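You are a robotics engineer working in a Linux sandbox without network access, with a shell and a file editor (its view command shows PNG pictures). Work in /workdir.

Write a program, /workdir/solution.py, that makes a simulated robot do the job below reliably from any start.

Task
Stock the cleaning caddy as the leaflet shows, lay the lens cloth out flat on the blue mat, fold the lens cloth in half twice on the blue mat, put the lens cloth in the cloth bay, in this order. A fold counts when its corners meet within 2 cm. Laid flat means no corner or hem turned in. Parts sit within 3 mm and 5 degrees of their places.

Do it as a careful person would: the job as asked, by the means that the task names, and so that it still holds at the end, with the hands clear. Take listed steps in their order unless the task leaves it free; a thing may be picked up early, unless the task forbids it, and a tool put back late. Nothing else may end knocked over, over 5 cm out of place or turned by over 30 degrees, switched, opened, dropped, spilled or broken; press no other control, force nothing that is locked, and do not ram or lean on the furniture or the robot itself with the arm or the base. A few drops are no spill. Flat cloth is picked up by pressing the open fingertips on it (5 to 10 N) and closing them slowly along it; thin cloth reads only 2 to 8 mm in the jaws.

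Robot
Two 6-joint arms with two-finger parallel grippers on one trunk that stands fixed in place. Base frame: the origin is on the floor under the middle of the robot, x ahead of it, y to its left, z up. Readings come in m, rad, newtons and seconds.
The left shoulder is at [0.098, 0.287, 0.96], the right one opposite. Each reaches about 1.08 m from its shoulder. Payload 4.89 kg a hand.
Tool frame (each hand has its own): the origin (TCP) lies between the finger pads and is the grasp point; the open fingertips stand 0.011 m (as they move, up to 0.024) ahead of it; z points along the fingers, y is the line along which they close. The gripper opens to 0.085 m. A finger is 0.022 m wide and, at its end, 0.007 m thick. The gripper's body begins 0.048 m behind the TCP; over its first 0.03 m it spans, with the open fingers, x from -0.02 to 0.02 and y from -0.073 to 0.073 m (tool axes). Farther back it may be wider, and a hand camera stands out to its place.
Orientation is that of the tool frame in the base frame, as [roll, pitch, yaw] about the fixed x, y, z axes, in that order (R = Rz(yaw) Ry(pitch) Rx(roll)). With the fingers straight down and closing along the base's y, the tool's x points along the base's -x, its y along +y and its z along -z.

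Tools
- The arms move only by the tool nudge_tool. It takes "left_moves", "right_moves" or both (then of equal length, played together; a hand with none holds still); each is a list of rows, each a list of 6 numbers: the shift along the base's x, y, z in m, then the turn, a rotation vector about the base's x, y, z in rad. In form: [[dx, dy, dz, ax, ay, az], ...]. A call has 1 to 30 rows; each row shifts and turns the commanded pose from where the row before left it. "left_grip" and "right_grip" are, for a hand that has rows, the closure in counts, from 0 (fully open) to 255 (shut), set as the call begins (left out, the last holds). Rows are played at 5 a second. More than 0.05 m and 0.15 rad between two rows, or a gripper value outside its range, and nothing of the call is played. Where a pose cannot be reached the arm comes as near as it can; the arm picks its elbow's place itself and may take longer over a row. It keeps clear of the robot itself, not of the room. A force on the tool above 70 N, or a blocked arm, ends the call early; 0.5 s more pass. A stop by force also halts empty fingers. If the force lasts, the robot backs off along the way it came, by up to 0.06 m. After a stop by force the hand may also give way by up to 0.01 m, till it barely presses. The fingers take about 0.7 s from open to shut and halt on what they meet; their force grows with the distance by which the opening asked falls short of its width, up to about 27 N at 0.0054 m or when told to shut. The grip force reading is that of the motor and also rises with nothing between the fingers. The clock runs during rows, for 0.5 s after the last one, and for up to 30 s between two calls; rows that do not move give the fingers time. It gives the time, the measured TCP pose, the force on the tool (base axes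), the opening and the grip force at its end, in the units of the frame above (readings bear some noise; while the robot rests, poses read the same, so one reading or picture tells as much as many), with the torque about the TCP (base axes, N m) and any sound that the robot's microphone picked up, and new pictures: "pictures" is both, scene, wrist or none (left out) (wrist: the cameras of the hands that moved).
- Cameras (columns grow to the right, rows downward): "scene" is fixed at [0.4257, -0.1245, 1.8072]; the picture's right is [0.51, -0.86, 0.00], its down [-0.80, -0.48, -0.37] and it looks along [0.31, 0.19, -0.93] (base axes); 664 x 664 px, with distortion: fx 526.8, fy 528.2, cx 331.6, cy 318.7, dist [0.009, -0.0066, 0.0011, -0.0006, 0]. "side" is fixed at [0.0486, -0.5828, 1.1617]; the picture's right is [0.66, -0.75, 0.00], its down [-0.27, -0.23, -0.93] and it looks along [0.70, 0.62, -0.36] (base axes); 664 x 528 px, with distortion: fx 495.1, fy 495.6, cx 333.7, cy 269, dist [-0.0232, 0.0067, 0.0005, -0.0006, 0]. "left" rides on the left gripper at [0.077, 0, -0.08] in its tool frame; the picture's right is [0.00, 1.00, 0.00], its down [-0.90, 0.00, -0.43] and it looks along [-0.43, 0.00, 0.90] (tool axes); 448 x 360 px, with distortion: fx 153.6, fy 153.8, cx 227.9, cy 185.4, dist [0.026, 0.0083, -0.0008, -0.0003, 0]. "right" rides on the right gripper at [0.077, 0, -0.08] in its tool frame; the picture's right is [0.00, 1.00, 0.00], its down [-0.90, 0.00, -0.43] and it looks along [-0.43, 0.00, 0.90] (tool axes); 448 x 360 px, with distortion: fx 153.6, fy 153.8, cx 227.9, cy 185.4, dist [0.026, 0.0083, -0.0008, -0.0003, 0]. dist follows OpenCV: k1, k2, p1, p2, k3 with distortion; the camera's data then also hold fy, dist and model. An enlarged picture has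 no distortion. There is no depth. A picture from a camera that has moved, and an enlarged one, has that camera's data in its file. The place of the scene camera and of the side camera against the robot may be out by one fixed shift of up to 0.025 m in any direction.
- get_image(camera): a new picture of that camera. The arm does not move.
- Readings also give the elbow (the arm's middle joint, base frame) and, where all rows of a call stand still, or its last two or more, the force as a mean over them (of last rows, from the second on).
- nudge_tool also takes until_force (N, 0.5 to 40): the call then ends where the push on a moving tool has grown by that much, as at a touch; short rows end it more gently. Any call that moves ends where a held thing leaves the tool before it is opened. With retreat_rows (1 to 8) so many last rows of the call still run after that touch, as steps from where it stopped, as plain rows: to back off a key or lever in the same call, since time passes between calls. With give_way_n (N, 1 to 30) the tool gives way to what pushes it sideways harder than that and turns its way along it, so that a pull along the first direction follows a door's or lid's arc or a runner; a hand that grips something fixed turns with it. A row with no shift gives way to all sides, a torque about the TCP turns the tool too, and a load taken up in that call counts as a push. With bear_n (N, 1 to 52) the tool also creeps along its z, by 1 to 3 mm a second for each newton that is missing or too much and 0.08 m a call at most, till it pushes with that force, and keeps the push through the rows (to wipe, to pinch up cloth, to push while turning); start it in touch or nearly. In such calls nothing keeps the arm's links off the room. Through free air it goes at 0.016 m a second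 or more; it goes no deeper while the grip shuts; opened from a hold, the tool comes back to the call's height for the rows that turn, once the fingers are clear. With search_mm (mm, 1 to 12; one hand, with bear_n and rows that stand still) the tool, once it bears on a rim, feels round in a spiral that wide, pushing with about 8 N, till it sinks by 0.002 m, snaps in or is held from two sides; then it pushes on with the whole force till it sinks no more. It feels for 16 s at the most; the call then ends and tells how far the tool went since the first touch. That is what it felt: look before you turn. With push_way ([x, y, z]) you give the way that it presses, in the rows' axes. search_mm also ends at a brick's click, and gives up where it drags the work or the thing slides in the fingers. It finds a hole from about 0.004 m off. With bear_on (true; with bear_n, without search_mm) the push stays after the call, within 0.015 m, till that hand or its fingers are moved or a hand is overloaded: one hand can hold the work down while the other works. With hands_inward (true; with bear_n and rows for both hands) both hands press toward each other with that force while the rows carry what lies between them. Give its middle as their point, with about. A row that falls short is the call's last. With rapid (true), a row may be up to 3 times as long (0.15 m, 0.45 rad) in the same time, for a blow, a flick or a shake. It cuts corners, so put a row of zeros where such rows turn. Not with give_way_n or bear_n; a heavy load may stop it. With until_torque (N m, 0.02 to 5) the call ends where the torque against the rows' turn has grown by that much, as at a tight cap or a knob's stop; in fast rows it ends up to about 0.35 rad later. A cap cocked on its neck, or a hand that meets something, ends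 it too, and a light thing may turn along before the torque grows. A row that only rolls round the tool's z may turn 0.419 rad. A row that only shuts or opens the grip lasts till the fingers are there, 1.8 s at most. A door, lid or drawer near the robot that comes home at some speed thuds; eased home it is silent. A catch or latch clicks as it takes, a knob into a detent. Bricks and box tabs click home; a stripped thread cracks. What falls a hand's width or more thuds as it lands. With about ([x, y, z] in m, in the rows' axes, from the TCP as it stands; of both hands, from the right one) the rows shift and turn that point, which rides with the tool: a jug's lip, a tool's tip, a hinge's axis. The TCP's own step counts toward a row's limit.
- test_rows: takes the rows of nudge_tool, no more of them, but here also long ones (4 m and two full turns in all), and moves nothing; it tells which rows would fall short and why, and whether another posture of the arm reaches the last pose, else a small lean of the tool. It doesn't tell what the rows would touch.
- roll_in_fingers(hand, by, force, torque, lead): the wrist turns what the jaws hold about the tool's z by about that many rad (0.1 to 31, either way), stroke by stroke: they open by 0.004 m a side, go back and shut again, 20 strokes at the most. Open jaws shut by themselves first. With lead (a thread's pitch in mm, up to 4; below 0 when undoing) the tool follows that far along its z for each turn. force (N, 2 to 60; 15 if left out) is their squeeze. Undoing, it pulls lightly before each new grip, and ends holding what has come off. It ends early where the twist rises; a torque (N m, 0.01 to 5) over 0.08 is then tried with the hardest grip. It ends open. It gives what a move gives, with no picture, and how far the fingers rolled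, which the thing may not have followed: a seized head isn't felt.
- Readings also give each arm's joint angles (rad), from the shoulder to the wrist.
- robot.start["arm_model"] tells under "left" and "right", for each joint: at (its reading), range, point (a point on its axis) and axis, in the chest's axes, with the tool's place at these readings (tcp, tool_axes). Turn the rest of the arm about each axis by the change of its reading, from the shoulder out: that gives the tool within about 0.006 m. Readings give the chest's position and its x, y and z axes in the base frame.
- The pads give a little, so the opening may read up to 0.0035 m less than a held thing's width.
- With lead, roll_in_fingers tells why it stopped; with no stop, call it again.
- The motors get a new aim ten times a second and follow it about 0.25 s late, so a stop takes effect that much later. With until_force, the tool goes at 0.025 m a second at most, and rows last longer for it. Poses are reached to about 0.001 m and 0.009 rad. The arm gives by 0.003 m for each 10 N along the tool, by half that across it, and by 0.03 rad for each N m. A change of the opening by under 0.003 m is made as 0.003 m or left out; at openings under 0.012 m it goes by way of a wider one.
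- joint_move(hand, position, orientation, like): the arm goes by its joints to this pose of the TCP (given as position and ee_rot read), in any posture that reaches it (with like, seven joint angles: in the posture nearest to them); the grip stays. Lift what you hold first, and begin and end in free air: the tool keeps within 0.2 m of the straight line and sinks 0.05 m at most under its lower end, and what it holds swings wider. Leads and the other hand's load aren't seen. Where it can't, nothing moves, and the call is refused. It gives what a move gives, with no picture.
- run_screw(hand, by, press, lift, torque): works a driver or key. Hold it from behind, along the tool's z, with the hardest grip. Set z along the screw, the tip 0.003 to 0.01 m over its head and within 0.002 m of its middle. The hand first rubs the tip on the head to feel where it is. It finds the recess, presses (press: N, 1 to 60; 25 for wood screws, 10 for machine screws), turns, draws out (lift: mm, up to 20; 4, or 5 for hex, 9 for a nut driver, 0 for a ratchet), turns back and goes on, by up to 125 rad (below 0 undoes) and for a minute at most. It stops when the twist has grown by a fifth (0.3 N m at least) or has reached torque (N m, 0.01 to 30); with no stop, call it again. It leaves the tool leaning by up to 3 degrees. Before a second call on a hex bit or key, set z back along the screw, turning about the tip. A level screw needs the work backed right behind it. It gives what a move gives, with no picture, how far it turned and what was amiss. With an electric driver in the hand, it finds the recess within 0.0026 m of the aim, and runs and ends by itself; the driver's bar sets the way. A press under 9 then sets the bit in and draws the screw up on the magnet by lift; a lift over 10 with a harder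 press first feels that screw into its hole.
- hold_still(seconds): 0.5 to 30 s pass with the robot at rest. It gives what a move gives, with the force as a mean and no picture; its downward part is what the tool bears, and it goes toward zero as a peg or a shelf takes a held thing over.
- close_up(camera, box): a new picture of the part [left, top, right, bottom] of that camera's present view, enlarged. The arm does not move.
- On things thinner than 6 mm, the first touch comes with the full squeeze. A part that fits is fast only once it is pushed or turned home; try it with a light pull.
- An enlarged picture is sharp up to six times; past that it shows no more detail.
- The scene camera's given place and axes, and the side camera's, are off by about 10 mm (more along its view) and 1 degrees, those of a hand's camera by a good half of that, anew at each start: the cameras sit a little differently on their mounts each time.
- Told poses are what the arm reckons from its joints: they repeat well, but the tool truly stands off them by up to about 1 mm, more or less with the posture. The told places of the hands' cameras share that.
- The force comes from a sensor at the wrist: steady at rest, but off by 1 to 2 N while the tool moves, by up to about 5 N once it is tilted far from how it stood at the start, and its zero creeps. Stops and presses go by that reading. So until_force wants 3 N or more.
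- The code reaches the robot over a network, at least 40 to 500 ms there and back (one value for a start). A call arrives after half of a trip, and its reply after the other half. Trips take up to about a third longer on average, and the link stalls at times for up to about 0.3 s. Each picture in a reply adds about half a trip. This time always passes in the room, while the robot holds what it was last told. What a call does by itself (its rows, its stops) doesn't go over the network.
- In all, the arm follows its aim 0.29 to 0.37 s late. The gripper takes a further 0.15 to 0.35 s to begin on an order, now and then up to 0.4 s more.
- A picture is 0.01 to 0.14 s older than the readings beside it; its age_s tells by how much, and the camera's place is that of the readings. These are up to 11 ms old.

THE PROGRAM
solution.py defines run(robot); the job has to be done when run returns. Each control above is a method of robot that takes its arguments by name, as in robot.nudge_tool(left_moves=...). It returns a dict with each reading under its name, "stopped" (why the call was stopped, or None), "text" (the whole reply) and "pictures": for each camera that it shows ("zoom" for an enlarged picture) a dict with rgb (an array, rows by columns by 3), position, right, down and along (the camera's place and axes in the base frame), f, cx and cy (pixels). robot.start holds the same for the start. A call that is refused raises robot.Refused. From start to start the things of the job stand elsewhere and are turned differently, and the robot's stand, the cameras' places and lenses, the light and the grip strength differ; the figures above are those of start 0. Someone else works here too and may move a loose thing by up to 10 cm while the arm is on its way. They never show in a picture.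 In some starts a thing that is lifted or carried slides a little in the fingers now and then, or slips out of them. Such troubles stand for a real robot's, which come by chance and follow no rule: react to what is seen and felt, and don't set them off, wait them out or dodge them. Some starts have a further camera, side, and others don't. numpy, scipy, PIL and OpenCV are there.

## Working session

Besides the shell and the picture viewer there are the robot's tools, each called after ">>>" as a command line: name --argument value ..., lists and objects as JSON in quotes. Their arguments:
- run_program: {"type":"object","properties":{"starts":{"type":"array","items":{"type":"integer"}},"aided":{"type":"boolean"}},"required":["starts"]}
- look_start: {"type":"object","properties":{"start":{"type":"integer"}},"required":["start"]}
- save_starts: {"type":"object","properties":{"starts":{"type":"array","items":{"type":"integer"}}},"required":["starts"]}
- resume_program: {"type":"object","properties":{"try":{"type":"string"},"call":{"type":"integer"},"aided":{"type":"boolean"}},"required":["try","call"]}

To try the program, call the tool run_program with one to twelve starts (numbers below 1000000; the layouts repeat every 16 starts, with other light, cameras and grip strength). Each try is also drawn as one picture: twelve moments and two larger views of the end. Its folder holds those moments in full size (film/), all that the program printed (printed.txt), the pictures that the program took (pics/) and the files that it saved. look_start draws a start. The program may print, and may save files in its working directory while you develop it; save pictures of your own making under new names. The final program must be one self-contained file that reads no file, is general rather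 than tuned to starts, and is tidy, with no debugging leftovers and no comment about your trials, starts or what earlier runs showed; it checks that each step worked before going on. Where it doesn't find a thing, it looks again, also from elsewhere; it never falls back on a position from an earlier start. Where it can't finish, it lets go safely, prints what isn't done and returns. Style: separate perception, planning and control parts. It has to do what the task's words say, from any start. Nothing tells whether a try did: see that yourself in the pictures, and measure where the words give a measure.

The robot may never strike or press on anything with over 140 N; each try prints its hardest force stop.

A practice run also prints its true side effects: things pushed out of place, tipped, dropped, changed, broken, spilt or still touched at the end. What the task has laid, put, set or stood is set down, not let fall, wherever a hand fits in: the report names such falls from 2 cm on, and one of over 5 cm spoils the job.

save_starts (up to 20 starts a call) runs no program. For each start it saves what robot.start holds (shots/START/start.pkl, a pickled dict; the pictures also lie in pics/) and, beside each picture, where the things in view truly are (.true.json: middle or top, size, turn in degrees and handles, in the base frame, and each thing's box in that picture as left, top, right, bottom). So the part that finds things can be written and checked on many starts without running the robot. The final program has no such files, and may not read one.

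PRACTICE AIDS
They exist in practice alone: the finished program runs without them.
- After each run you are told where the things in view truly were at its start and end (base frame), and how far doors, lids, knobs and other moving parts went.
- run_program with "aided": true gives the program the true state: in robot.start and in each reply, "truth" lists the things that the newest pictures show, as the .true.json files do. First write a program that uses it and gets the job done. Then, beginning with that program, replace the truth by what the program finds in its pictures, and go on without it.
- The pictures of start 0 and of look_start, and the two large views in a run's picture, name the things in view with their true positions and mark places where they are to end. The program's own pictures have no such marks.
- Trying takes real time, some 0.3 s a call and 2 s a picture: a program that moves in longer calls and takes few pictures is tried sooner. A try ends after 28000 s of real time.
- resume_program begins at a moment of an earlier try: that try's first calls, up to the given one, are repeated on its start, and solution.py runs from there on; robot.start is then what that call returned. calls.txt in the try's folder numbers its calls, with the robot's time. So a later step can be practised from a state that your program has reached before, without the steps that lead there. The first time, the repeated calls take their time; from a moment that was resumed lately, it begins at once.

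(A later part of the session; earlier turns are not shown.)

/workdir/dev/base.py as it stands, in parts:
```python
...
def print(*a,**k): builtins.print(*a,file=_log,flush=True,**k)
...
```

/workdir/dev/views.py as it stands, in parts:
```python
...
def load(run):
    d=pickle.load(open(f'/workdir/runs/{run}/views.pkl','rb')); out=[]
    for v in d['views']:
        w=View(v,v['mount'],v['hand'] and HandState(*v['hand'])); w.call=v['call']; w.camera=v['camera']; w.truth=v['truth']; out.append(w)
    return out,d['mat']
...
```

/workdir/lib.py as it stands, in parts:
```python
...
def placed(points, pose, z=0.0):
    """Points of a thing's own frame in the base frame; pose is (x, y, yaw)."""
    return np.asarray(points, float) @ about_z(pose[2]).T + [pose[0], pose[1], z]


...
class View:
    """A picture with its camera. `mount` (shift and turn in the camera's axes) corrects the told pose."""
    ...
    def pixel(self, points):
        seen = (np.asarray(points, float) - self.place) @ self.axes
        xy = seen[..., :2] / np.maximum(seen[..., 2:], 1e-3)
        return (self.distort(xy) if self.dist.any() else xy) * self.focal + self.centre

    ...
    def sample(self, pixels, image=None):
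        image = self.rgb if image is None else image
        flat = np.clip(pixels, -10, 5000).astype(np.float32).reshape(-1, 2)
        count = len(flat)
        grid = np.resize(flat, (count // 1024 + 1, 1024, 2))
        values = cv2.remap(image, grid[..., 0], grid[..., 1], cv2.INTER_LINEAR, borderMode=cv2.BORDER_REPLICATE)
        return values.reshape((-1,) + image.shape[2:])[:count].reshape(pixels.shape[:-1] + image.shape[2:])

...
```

```bash
cd /workdir && for b in 037 038; do for f in runs/${b}_start*/log.txt; do echo -n "$(basename $(dirname $f)) "; awk '/^GAP f1/{print; exit} /seen|hanging f1|widths/{getline_ok=1; printf "%s ", $0}' $f | sed -E 's/array//g; s/ +/ /g; s/\.//g; s/hanging f1.*\] seen left/L/; s/seen right/R/; s/landed//g; s/\[ ?\[.*\] seen left/L/' | cut -c1-230; done; done; grep -h -B3 -A3 "stopped" runs/038_start46/log.txt | cut -c1-160 | head -30
```

```text
037_start1  L  [-11 -24 -0] err [([ 3, -2, -2]), ([ 5, 1, -2])] R  [-12 -12 13] err [([ -4, -10, -15]), ([ -1, -6, -15])] widths 0270 0269 GAP f1 D-A ( -1 24 1) C-B ( -1 10 -6)
037_start14  L  [ -7 -51 -1] err [([ 4, -1, -2]), ([ 7, 3, -2])] R  [ -9 -42 6] err [([-4, -2, -9]), ([-1, 3, -9])] widths 0272 0271 GAP f1 D-A ( 2 25 4) C-B ( 0 12 1)
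037_start17  L  [-11 -10 -0] err [([ 4, -2, -2]), ([ 9, 0, -2])] R  [-11 -10 12] err [([ -3, -9, -14]), ([ -2, -6, -14])] widths 0272 0272 GAP f1 D-A ( 4 29 0) C-B ( 0 15 -8)
037_start18  L  [-15 -32 2] err [([ 4, -4, -5]), ([ 5, -0, -5])] R  [-11 -38 1] err [([-2, -1, -4]), ([-1, 3, -4])] widths 0269 0273 GAP f1 D-A ( 1 20 1) C-B ( -5 7 6)
037_start2  L  [ -9 -23 -1] err [([ 4, -0, -2]), ([ 6, 1, -2])] R  [-10 -19 4] err [([-3, -2, -7]), ([-1, 3, -7])] widths 0270 0270 GAP f1 D-A ( 1 22 3) C-B ( -1 1 1)
037_start30  L  [-9 12 2] err [([-2, -3, -4]), ([ 2, -5, -4])] R  [-17 6 -4] err [([4, 3, 2]), ([5, 3, 2])] widths 0269 0275 GAP f1 D-A ( 18 -5 -1) C-B ( 8 -3 5)
037_start33  L  [ -6 -26 -1] err [([ 3, -1, -1]), ([ 7, 2, -1])] R  [ -6 -18 -2] err [([-9, 0, -0]), ([-6, 2, -0])] widths 0271 0271 GAP f1 D-A ( 0 18 4) C-B ( -1 -3 3)
037_start34  L  [ -8 -19 -2] err [([ 2, 0, -0]), ([ 5, 1, -0])] R  [ -9 -16 -0] err [([-3, 0, -2]), ([-3, 3, -2])] widths 0272 0272 GAP f1 D-A ( 4 24 4) C-B ( -2 3 5)
037_start46  L  [-18 12 -3] err [([-0, -3, 0]), ([ 1, -6, 0])] R  [-20 9 1] err [([-1, 4, -4]), ([ 2, 2, -4])] widths 0270 0272 GAP f1 D-A ( 18 -4 8) C-B ( 8 2 5)
037_start49  L  [ -9 -22 -1] err [([ 3, -0, -1]), ([ 6, 2, -1])] R  [ -9 -18 4] err [([-4, -2, -6]), ([-1, 3, -6])] widths 0271 0271 GAP f1 D-A ( -1 20 3) C-B ( 0 6 2)
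037_start62  L  [ -9 -25 -1] err [([ 4, -1, -1]), ([ 7, 2, -1])] R  [ -2 -13 -0] err [([-4, -0, -2]), ([-3, 2, -2])] widths 0270 0276 GAP f1 D-A ( 5 26 2) C-B ( -1 18 2)
037_start78  L  [ -3 -26 2] err [([ 3, -1, -4]), ([ 5, 3, -4])] R  [-13 -14 -1] err [([-5, 1, -1]), ([-5, 4, -1])] widths 0286 0284 GAP f1 D-A ( 2 25 2) C-B ( -4 5 3)
038_start1  L  [ -8 -24 -24] err [([-2, 17, 21]), ([ 1, 9, 21])] R  [-11 -16 12] err [([ -6, -11, -15]), ([ -5, -7, -15])] widths 0271 0267 GAP f1 D-A ( 1 6 14) C-B ( 2 5 2)
038_start14  L  [ 1 -24 -28] err [([-1, 15, 25]), ([-5, 8, 25])] R  [ -8 -20 1] err [([-3, 0, -4]), ([-2, 4, -4])] widths 0271 0262 GAP f1 D-A ( 2 3 19) C-B ( 4 -3 -4)
038_start17  L  [ -4 -23 -26] err [([-5, 18, 24]), ([-3, 10, 24])] R  [-7 -4 -2] err [([-2, 0, -0]), ([-5, 1, -0])] widths 0270 0268 GAP f1 D-A ( 3 14 15) C-B ( 0 -8 12)
038_start18 038_start2  L  [ -2 -22 -28] err [([-4, 20, 26]), ([-1, 5, 26])] R  [-12 -25 2] err [([-3, -1, -4]), ([ 0, 4, -4])] widths 0270 0260 GAP f1 D-A ( 43 -10 38) C-B ( 42 -17 6)
038_start30 038_start33  L  [ 0 -25 -28] err [([-4, 19, 25]), ([-5, 9, 25])] R  [-15 -10 16] err [([-10, -10, -19]), ([ 3, -11, -19])] widths 0272 0257 GAP f1 D-A ( -7 1 19) C-B ( 1 -12 -9)
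038_start34  L  [-19 -39 -8] err [([1, 7, 6]), ([5, 6, 6])] R  [ 1 -34 1] err [([-2, -0, -3]), ([-2, 2, -3])] widths 0252 0272 GAP f1 D-A ( 1 25 5) C-B (-13 -3 -3)
038_start46  L  [-11 -25 2] err [([ 4, -2, -4]), ([ 8, 0, -4])] R  [ -8 -25 4] err [([-2, -2, -6]), ([ 0, 3, -6])] widths 0270 0273 GAP f1 D-A ( 6 20 2) C-B ( -3 4 3)
038_start49  L  [ -3 -21 -3] err [([2, 2, 1]), ([4, 2, 1])] R  [ -3 -23 -4] err [([-2, 2, 2]), ([-3, 3, 2])] widths 0271 0271 GAP f1 D-A ( 4 22 4) C-B ( -2 10 2)
038_start62  L  [ 8 -25 -33] err [([-2, 18, 31]), ([-8, 10, 31])] R  [ -6 -14 -3] err [([-5, 2, 1]), ([-5, 2, 1])] widths 0273 0258 GAP f1 D-A ( -3 12 25) C-B ( 7 24 0)
038_start78  L  [-10 -22 -0] err [([ 3, -1, -2]), ([ 4, 1, -2])] R  [ -5 -14 -1] err [([-3, 1, -1]), ([-5, 2, -1])] widths 0271 0275 GAP f1 D-A ( 3 -7 -2) C-B ( -4 -32 4)
   [26 46] stopped: stopped in row 6 (left hand): the force on the tool passed its limit at 70 N (the readings are from 
({'rel': 0.012, 'slide': (0.04, 0.004), 'h': 0.004, 'reach': (0.02, 0.031), 'x': 0.0}, {'face': 0, 'steps': [(0.018, 0.036, 0.09), (0.036, 0.036, 0.09), (0, 0, 
[44 75] x cloth [[0.894, 0.351, 0.756], [0.889, 0.133, 0.741], [0.914, 0.297, 0.744], [0.916, 0.204, 0.757]] 0.35 0.766
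   spread 0.315 chords [0.0388 0.2299 0.2483 0.2311] size [0.2268 0.2482] folds 1220 gaps [149. 166. 219.  94.  59.  78.] bulge 0.003 -0.019
```

```bash
cd /workdir && cat src/e_mat.py; sed -n 1,75p src/d_view.py; ls shots | tr '\n' ' '; cat fake.py | head -50
```

```text
# ---------------------------------------------------------------- perception: the mat and the cameras' mounts

def find_mat(view):
    """The mat's rough pose and height, from the blue square on the bench, or None."""
    red, blue = tint(cv2.GaussianBlur(view.rgb, (0, 0), 1.0))
    for outline in blobs((blue - red > 0.6) & (blue > 0.15), 2000):
        centre, size, degrees = cv2.minAreaRect(view.on_plane(outline, BENCH_HEIGHT)[:, :2].astype(np.float32))
        if 0.75 * MAT < min(size) and max(size) < 1.25 * MAT:
            return np.array([*centre, wrap(np.radians(degrees), np.pi / 4), BENCH_HEIGHT])
    return None


def pad_edges(view):
    """The open finger pads' free edges as a hand's camera sees them: points and directions."""
    points, directions = [], []
    for side in (-1, 1):
        y = side * view.hand.opening / 2
        for a, b in (([0.007, y, PAD_END], [-0.007, y, PAD_END]), ([-FINGER / 2, y, 0.003], [-FINGER / 2, y, -0.022])):
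            points.append(np.linspace(a, b, 8))
            directions.append(np.tile(side * unit(np.subtract(b, a)), (8, 1)))
    return view.hand.position + np.vstack(points) @ view.hand.axes.T, np.vstack(directions) @ view.hand.axes.T


def calibrate(views, mat, mounts):
    """Fit the mat (x, y, yaw, z) and the cameras' mounts, in place, to the edges of the mat and of the finger pads.

    Gives the least share of the mat's outline that a view confirms.
    """
    outline, directions = along_outline(rectangle(0, 0, (MAT, MAT), 0), 0.012)
    spread = np.concatenate([[1.0] * 4] + [MOUNT_ERROR[name] for name in mounts])
    state = np.concatenate([np.zeros(4)] + list(mounts.values()))
    origin = mat.copy()

    def apply(values):
        mat[:] = origin + values[:4]
        for k, mount in enumerate(mounts.values()):
            mount[:] = values[4 + 6 * k:10 + 6 * k]
        return placed(outline, mat, mat[3])

    def residuals(values, sightings):
        points = apply(values)
        misses = [edges.misses(points if pads is None else pads, found)[clear] / noise
                  for edges, pads, found, clear, noise in sightings]
        return np.concatenate([np.arcsinh(np.concatenate(misses)), values / spread])

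    for reach, pad_reach in ((0.045, 0), (0.02, 0), (0.008, 12), (0.004, 5), (0.003, 2.5)):
        points, sightings = apply(state), []
        for view in views:
            pixels = max(2.5, reach * view.scale(at(mat, mat[3])))
            edges = Edges(view, points, directions @ about_z(mat[2]).T, pixels, sense=(-1, 0, 1))
            sightings.append((edges, None, *edges.best(0.15), max(0.3, pixels / 12)))
            if view.hand and pad_reach:
                pads, ways = pad_edges(view)
                edges = Edges(view, pads, ways, pad_reach, sense=(-0.2, -0.3, -0.5))
                sightings.append((edges, pads, *edges.best(0.2), 0.3))
        state = least_squares(residuals, state, x_scale=spread.clip(0, 0.02), args=(sightings,), max_nfev=8).x
    points = apply(state)
    return min(np.mean(clear & (abs(edges.misses(points, found)) < 1))
               for edges, pads, found, clear, _ in sightings if pads is None)


# ---------------------------------------------------------------- perception: pictures and edges

BENCH_COLOUR = np.array([168.0, 164.0, 145.0])
COLOURS = {     # ranges of brightness, redness and blueness against the bench, and the softness of their ends
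    "red": ((-1.6, 0.2), (0.75, 2.0), (-0.3, 0.2), 0.3),
    "orange": ((-1.2, 0.2), (0.38, 0.8), (-1.2, -0.35), 0.2),
    "yellow": ((-1.2, 0.3), (0.0, 0.3), (-1.6, -0.45), 0.2),
    "green": ((-1.3, 0.1), (-1.0, -0.22), (-0.7, -0.12), 0.18),
    "blue": ((-1.2, 0.2), (-1.0, -0.22), (0.3, 0.9), 0.25),
    "glass": ((-0.8, 0.5), (-0.4, 0.0), (0.15, 0.45), 0.12),
    "purple": ((-1.2, 0.2), (0.12, 0.45), (0.4, 1.0), 0.25),
    "white": ((0.06, 0.9), (-0.08, 0.05), (0.06, 0.16), 0.2),
    "metal": ((-1.0, 0.5), (-0.15, 0.15), (-0.15, 0.15), 0.2),
    "grey": ((-1.4, -0.45), (-0.08, 0.1), (-0.02, 0.16), 0.2),
    "black": ((-4.0, -1.1), (-0.2, 0.2), (-0.15, 0.25), 0.4),
}


@dataclass
class HandState:
    position: np.ndarray
    axes: np.ndarray
    opening: float


class View:
    """A picture with its camera. `mount` (shift and turn in the camera's axes) corrects the told pose."""

    def __init__(self, picture, mount, hand=None):
        self.rgb = np.asarray(picture["rgb"], np.float32)
        self.size = np.array(self.rgb.shape[1::-1])
        self.told_place = np.array(picture["position"], float)
        self.told_axes = np.column_stack([picture[key] for key in ("right", "down", "along")])
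        self.focal = np.array([picture["f"], picture.get("fy", picture["f"])])
        self.centre = np.array([picture["cx"], picture["cy"]]) - 0.5
        self.dist = np.array(picture.get("dist", np.zeros(5)), float)
        self.mount, self.hand = mount, hand
        self.likeness, self.detail, self.steepness = map(cache, (self.likeness, self.detail, self.steepness))

    @property
    def place(self):
        return self.told_place + self.told_axes @ self.mount[:3]

    @property
    def axes(self):
        return self.told_axes @ turn(self.mount[3:])

    def distort(self, xy):
        k1, k2, p1, p2, k3 = self.dist
        x, y = xy[..., 0], xy[..., 1]
        r2 = x * x + y * y
        gain = 1 + r2 * (k1 + r2 * (k2 + r2 * k3))
        return np.stack([x * gain + 2 * p1 * x * y + p2 * (r2 + 2 * x * x),
                         y * gain + p1 * (r2 + 2 * y * y) + 2 * p2 * x * y], axis=-1)

    def pixel(self, points):
        seen = (np.asarray(points, float) - self.place) @ self.axes
        xy = seen[..., :2] / np.maximum(seen[..., 2:], 1e-3)
        return (self.distort(xy) if self.dist.any() else xy) * self.focal + self.centre

    def on_plane(self, pixels, z):
        wanted = (np.asarray(pixels, float) - self.centre) / self.focal
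        xy = wanted.copy()
        for _ in range(8 if self.dist.any() else 0):
            xy += 0.8 * (wanted - self.distort(xy))
        rays = np.concatenate([xy, np.ones_like(xy[..., :1])], axis=-1) @ self.axes.T
        return self.place + rays * ((z - self.place[2]) / rays[..., 2])[..., None]

    def scale(self, point):
        """Pixels per metre at the point."""
        return self.focal[0] / ((np.asarray(point) - self.place) @ self.axes[:, 2])

    def shows(self, pixels, margin=2):
        return np.all((pixels > margin) & (pixels < self.size - 1 - margin), axis=-1)
0 1 10 11 12 13 14 15 2 3 4 5 6 7 8 9 """kinematic dry run: from fake import *"""
import pickle,numpy as np,os
from scipy.spatial.transform import Rotation as R
class Fake:
    class Refused(Exception): pass
    def __init__(s,run):
        s.V=pickle.load(open(f'/workdir/runs/{run}/views.pkl','rb'))['views']; s.p={'left':np.array([.42,.5,1.05]),'right':np.array([.42,-.5,1.05])}
        s.R={h:np.diag([-1.,1,-1]) for h in s.p}; s.o={h:.085 for h in s.p}; s.t=0; s.cur=None; s.start=s.reply(); s.trace=[]
    def reply(s,**k):
        d=dict(clock=s.t,stopped=None,text='',**k)
        for h in s.p: d.update({h+'_position':s.p[h].tolist(),h+'_ee_rot':R.from_matrix(s.R[h]).as_euler('xyz').tolist(),h+'_opening':s.o[h],h+'_force':[0,0,0]})
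        if s.cur: d['truth']=list(s.cur['truth'].values())
        return d
    def nudge_tool(s,**k):
        n=0
        for h in s.p:
            rows=k.get(h+'_moves') or []; n=max(n,len(rows)); assert len(rows)<=30; f=3 if k.get('rapid') else 1
            for r in rows:
                r=np.array(r); assert np.linalg.norm(r[:3])<=.05*f and np.linalg.norm(r[3:])<=.15*f+(0.27 if abs(r[3:5]).max()<1e-3 else 0),r
                s.p[h]=s.p[h]+r[:3]; s.R[h]=R.from_rotvec(r[3:]).as_matrix()@s.R[h]
            if h+'_grip' in k: assert rows; s.o[h]=max(.0035,.085*(1-k[h+'_grip']/255))
        assert n; s.t+=n*.2+.8; s.trace.append((dict(s.p),dict(s.R))); return s.reply()
    def pic(s,camera):
        return s.cur if s.cur and s.cur['camera']==camera else next(v for v in s.V if v['camera']==camera)
    def get_image(s,camera): return s.reply(pictures={camera:s.pic(camera)})
    def close_up(s,camera,box): return s.reply(pictures={'zoom':s.pic(camera)})
```

```bash
cd /workdir && python3 - <<'E'
import json,glob,numpy as np
for s in range(16):
    f=glob.glob(f'shots/{s}/pics/*scene*.true.json')[0]; d=json.load(open(f)); d=d if isinstance(d,list) else d.get('things',d)
    T={t['name']:t for t in d}; c=np.array(T['lens cloth']['own_corners']); m=np.array(T['blue mat']['top'])
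    print(s,m[:2],np.round((c-m)*1000).astype(int).tolist(),T['cleaning caddy']['centre'][:2],T['cleaning caddy']['yaw'])
E
python3 - <<'E'
import pickle,numpy as np,cv2
exec(open('/workdir/lib.py').read())
import glob
np.set_printoptions(precision=3,suppress=True,linewidth=200)
for r in sorted(glob.glob('/workdir/runs/038_*'))[:12]:
    D=pickle.load(open(r+'/views.pkl','rb')); mat=D['mat']
    v=[x for x in D['views'] if x['camera']=='scene' and x['rgb'].shape[0]==664 and np.any(x['dist'])][-1]
    V=View(v,v['mount']); xs=np.arange(-0.26,-0.195,0.001); ys=np.linspace(-0.3,0.3,61)
    P=np.stack(np.meshgrid(xs,ys,[-0.002],indexing='ij'),-1)[:,:,0]; I=np.median(V.sample(V.pixel(placed(P,mat,mat[3]))).mean(-1),axis=1)
    print(r[-8:],np.round(I[25:50]).astype(int))
E
```

```text
0 [ 0.818 -0.025] [[59, 392, 14], [42, 172, 1], [76, 335, 2], [73, 243, 14]] [0.836, -0.302] -15.0
1 [ 0.818 -0.125] [[76, 426, 14], [71, 208, -1], [96, 372, 2], [98, 279, 15]] [0.748, -0.5] 2.0
2 [ 0.868 -0.075] [[76, 426, 14], [71, 208, -1], [96, 372, 2], [98, 279, 15]] [0.825, -0.462] 7.0
3 [ 0.868 -0.125] [[92, 467, 14], [79, 250, 0], [111, 413, 2], [109, 320, 15]] [0.934, -0.315] 166.0
4 [ 0.818 -0.075] [[76, 426, 14], [71, 208, -1], [96, 372, 2], [98, 279, 15]] [0.833, -0.379] -70.0
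5 [ 0.818 -0.075] [[76, 426, 14], [71, 208, -1], [96, 372, 2], [98, 279, 15]] [0.792, -0.235] 150.0
6 [0.818 0.025] [[76, 426, 14], [71, 208, -1], [96, 372, 2], [98, 279, 15]] [0.843, -0.274] -172.0
7 [ 0.868 -0.125] [[76, 426, 14], [71, 208, -1], [96, 372, 2], [98, 279, 15]] [0.915, -0.357] 169.0
8 [ 0.818 -0.075] [[76, 426, 14], [71, 208, -1], [96, 372, 2], [98, 279, 15]] [0.825, -0.312] 54.0
9 [ 0.818 -0.075] [[105, 472, 14], [153, 259, 1], [138, 425, 2], [162, 335, 15]] [0.832, -0.338] 79.0
10 [ 0.818 -0.025] [[54, 399, 14], [54, 181, 5], [76, 346, 2], [79, 255, 14]] [0.829, -0.33] -132.0
11 [ 0.868 -0.075] [[76, 426, 14], [71, 208, -1], [96, 372, 2], [98, 279, 15]] [0.821, -0.416] -20.0
12 [0.818 0.025] [[76, 426, 14], [71, 208, -1], [96, 372, 2], [98, 279, 15]] [0.827, -0.33] 19.0
13 [ 0.818 -0.075] [[56, 411, 14], [53, 183, 1], [77, 353, 2], [78, 258, 15]] [0.843, -0.288] -151.0
14 [ 0.818 -0.075] [[76, 426, 14], [71, 208, -1], [96, 372, 2], [98, 279, 15]] [0.79, -0.414] 96.0
15 [ 0.868 -0.125] [[76, 426, 14], [71, 208, -1], [96, 372, 2], [98, 279, 15]] [0.797, -0.316] 174.0
8_start1 [130 130 129 130 131 130 130 130 131 130 130 128 122 123 131 148 157 157 154 153 152 153 153 152 152]
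_start14 [151 150 150 149 149 149 149 148 147 146 145 144 143 144 149 162 183 200 204 203 201 200 200 200 200]
_start17 [123 123 123 123 123 123 124 123 124 123 122 119 116 118 125 141 151 151 149 149 148 148 149 148 148]
_start18 [141 141 141 140 141 142 142 142 141 141 142 139 136 136 143 158 170 170 165 163 163 163 163 164 164]
8_start2 [ 96  97  96  96  96  97  97  97  96  94  92  90  90  92 100 108 110 110 109 108 108 108 108 107 108]
_start30 [ 90  90  89  89  89  89  89  89  89  89  89  89  89  90  94 107 117 122 123 122 123 123 123 123 123]
_start33 [149 149 150 150 149 149 149 148 149 149 149 150 150 152 162 175 184 187 185 183 182 182 182 183 183]
_start34 [167 167 167 167 167 168 168 168 169 170 170 168 166 167 173 186 196 200 199 199 198 198 198 198 199]
_start46 [122 122 122 122 122 123 123 123 123 123 123 123 122 124 131 145 158 164 163 163 163 162 162 161 162]
_start49 [147 148 147 147 148 147 148 148 148 148 149 149 149 152 158 171 182 186 185 185 184 184 184 184 184]
_start62 [139 139 139 140 140 140 140 141 142 142 142 141 142 146 155 168 182 186 184 182 181 180 180 180 180]
_start78 [158 158 158 159 158 157 157 158 158 158 158 158 158 158 166 180 192 194 192 190 189 189 189 189 190]
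```

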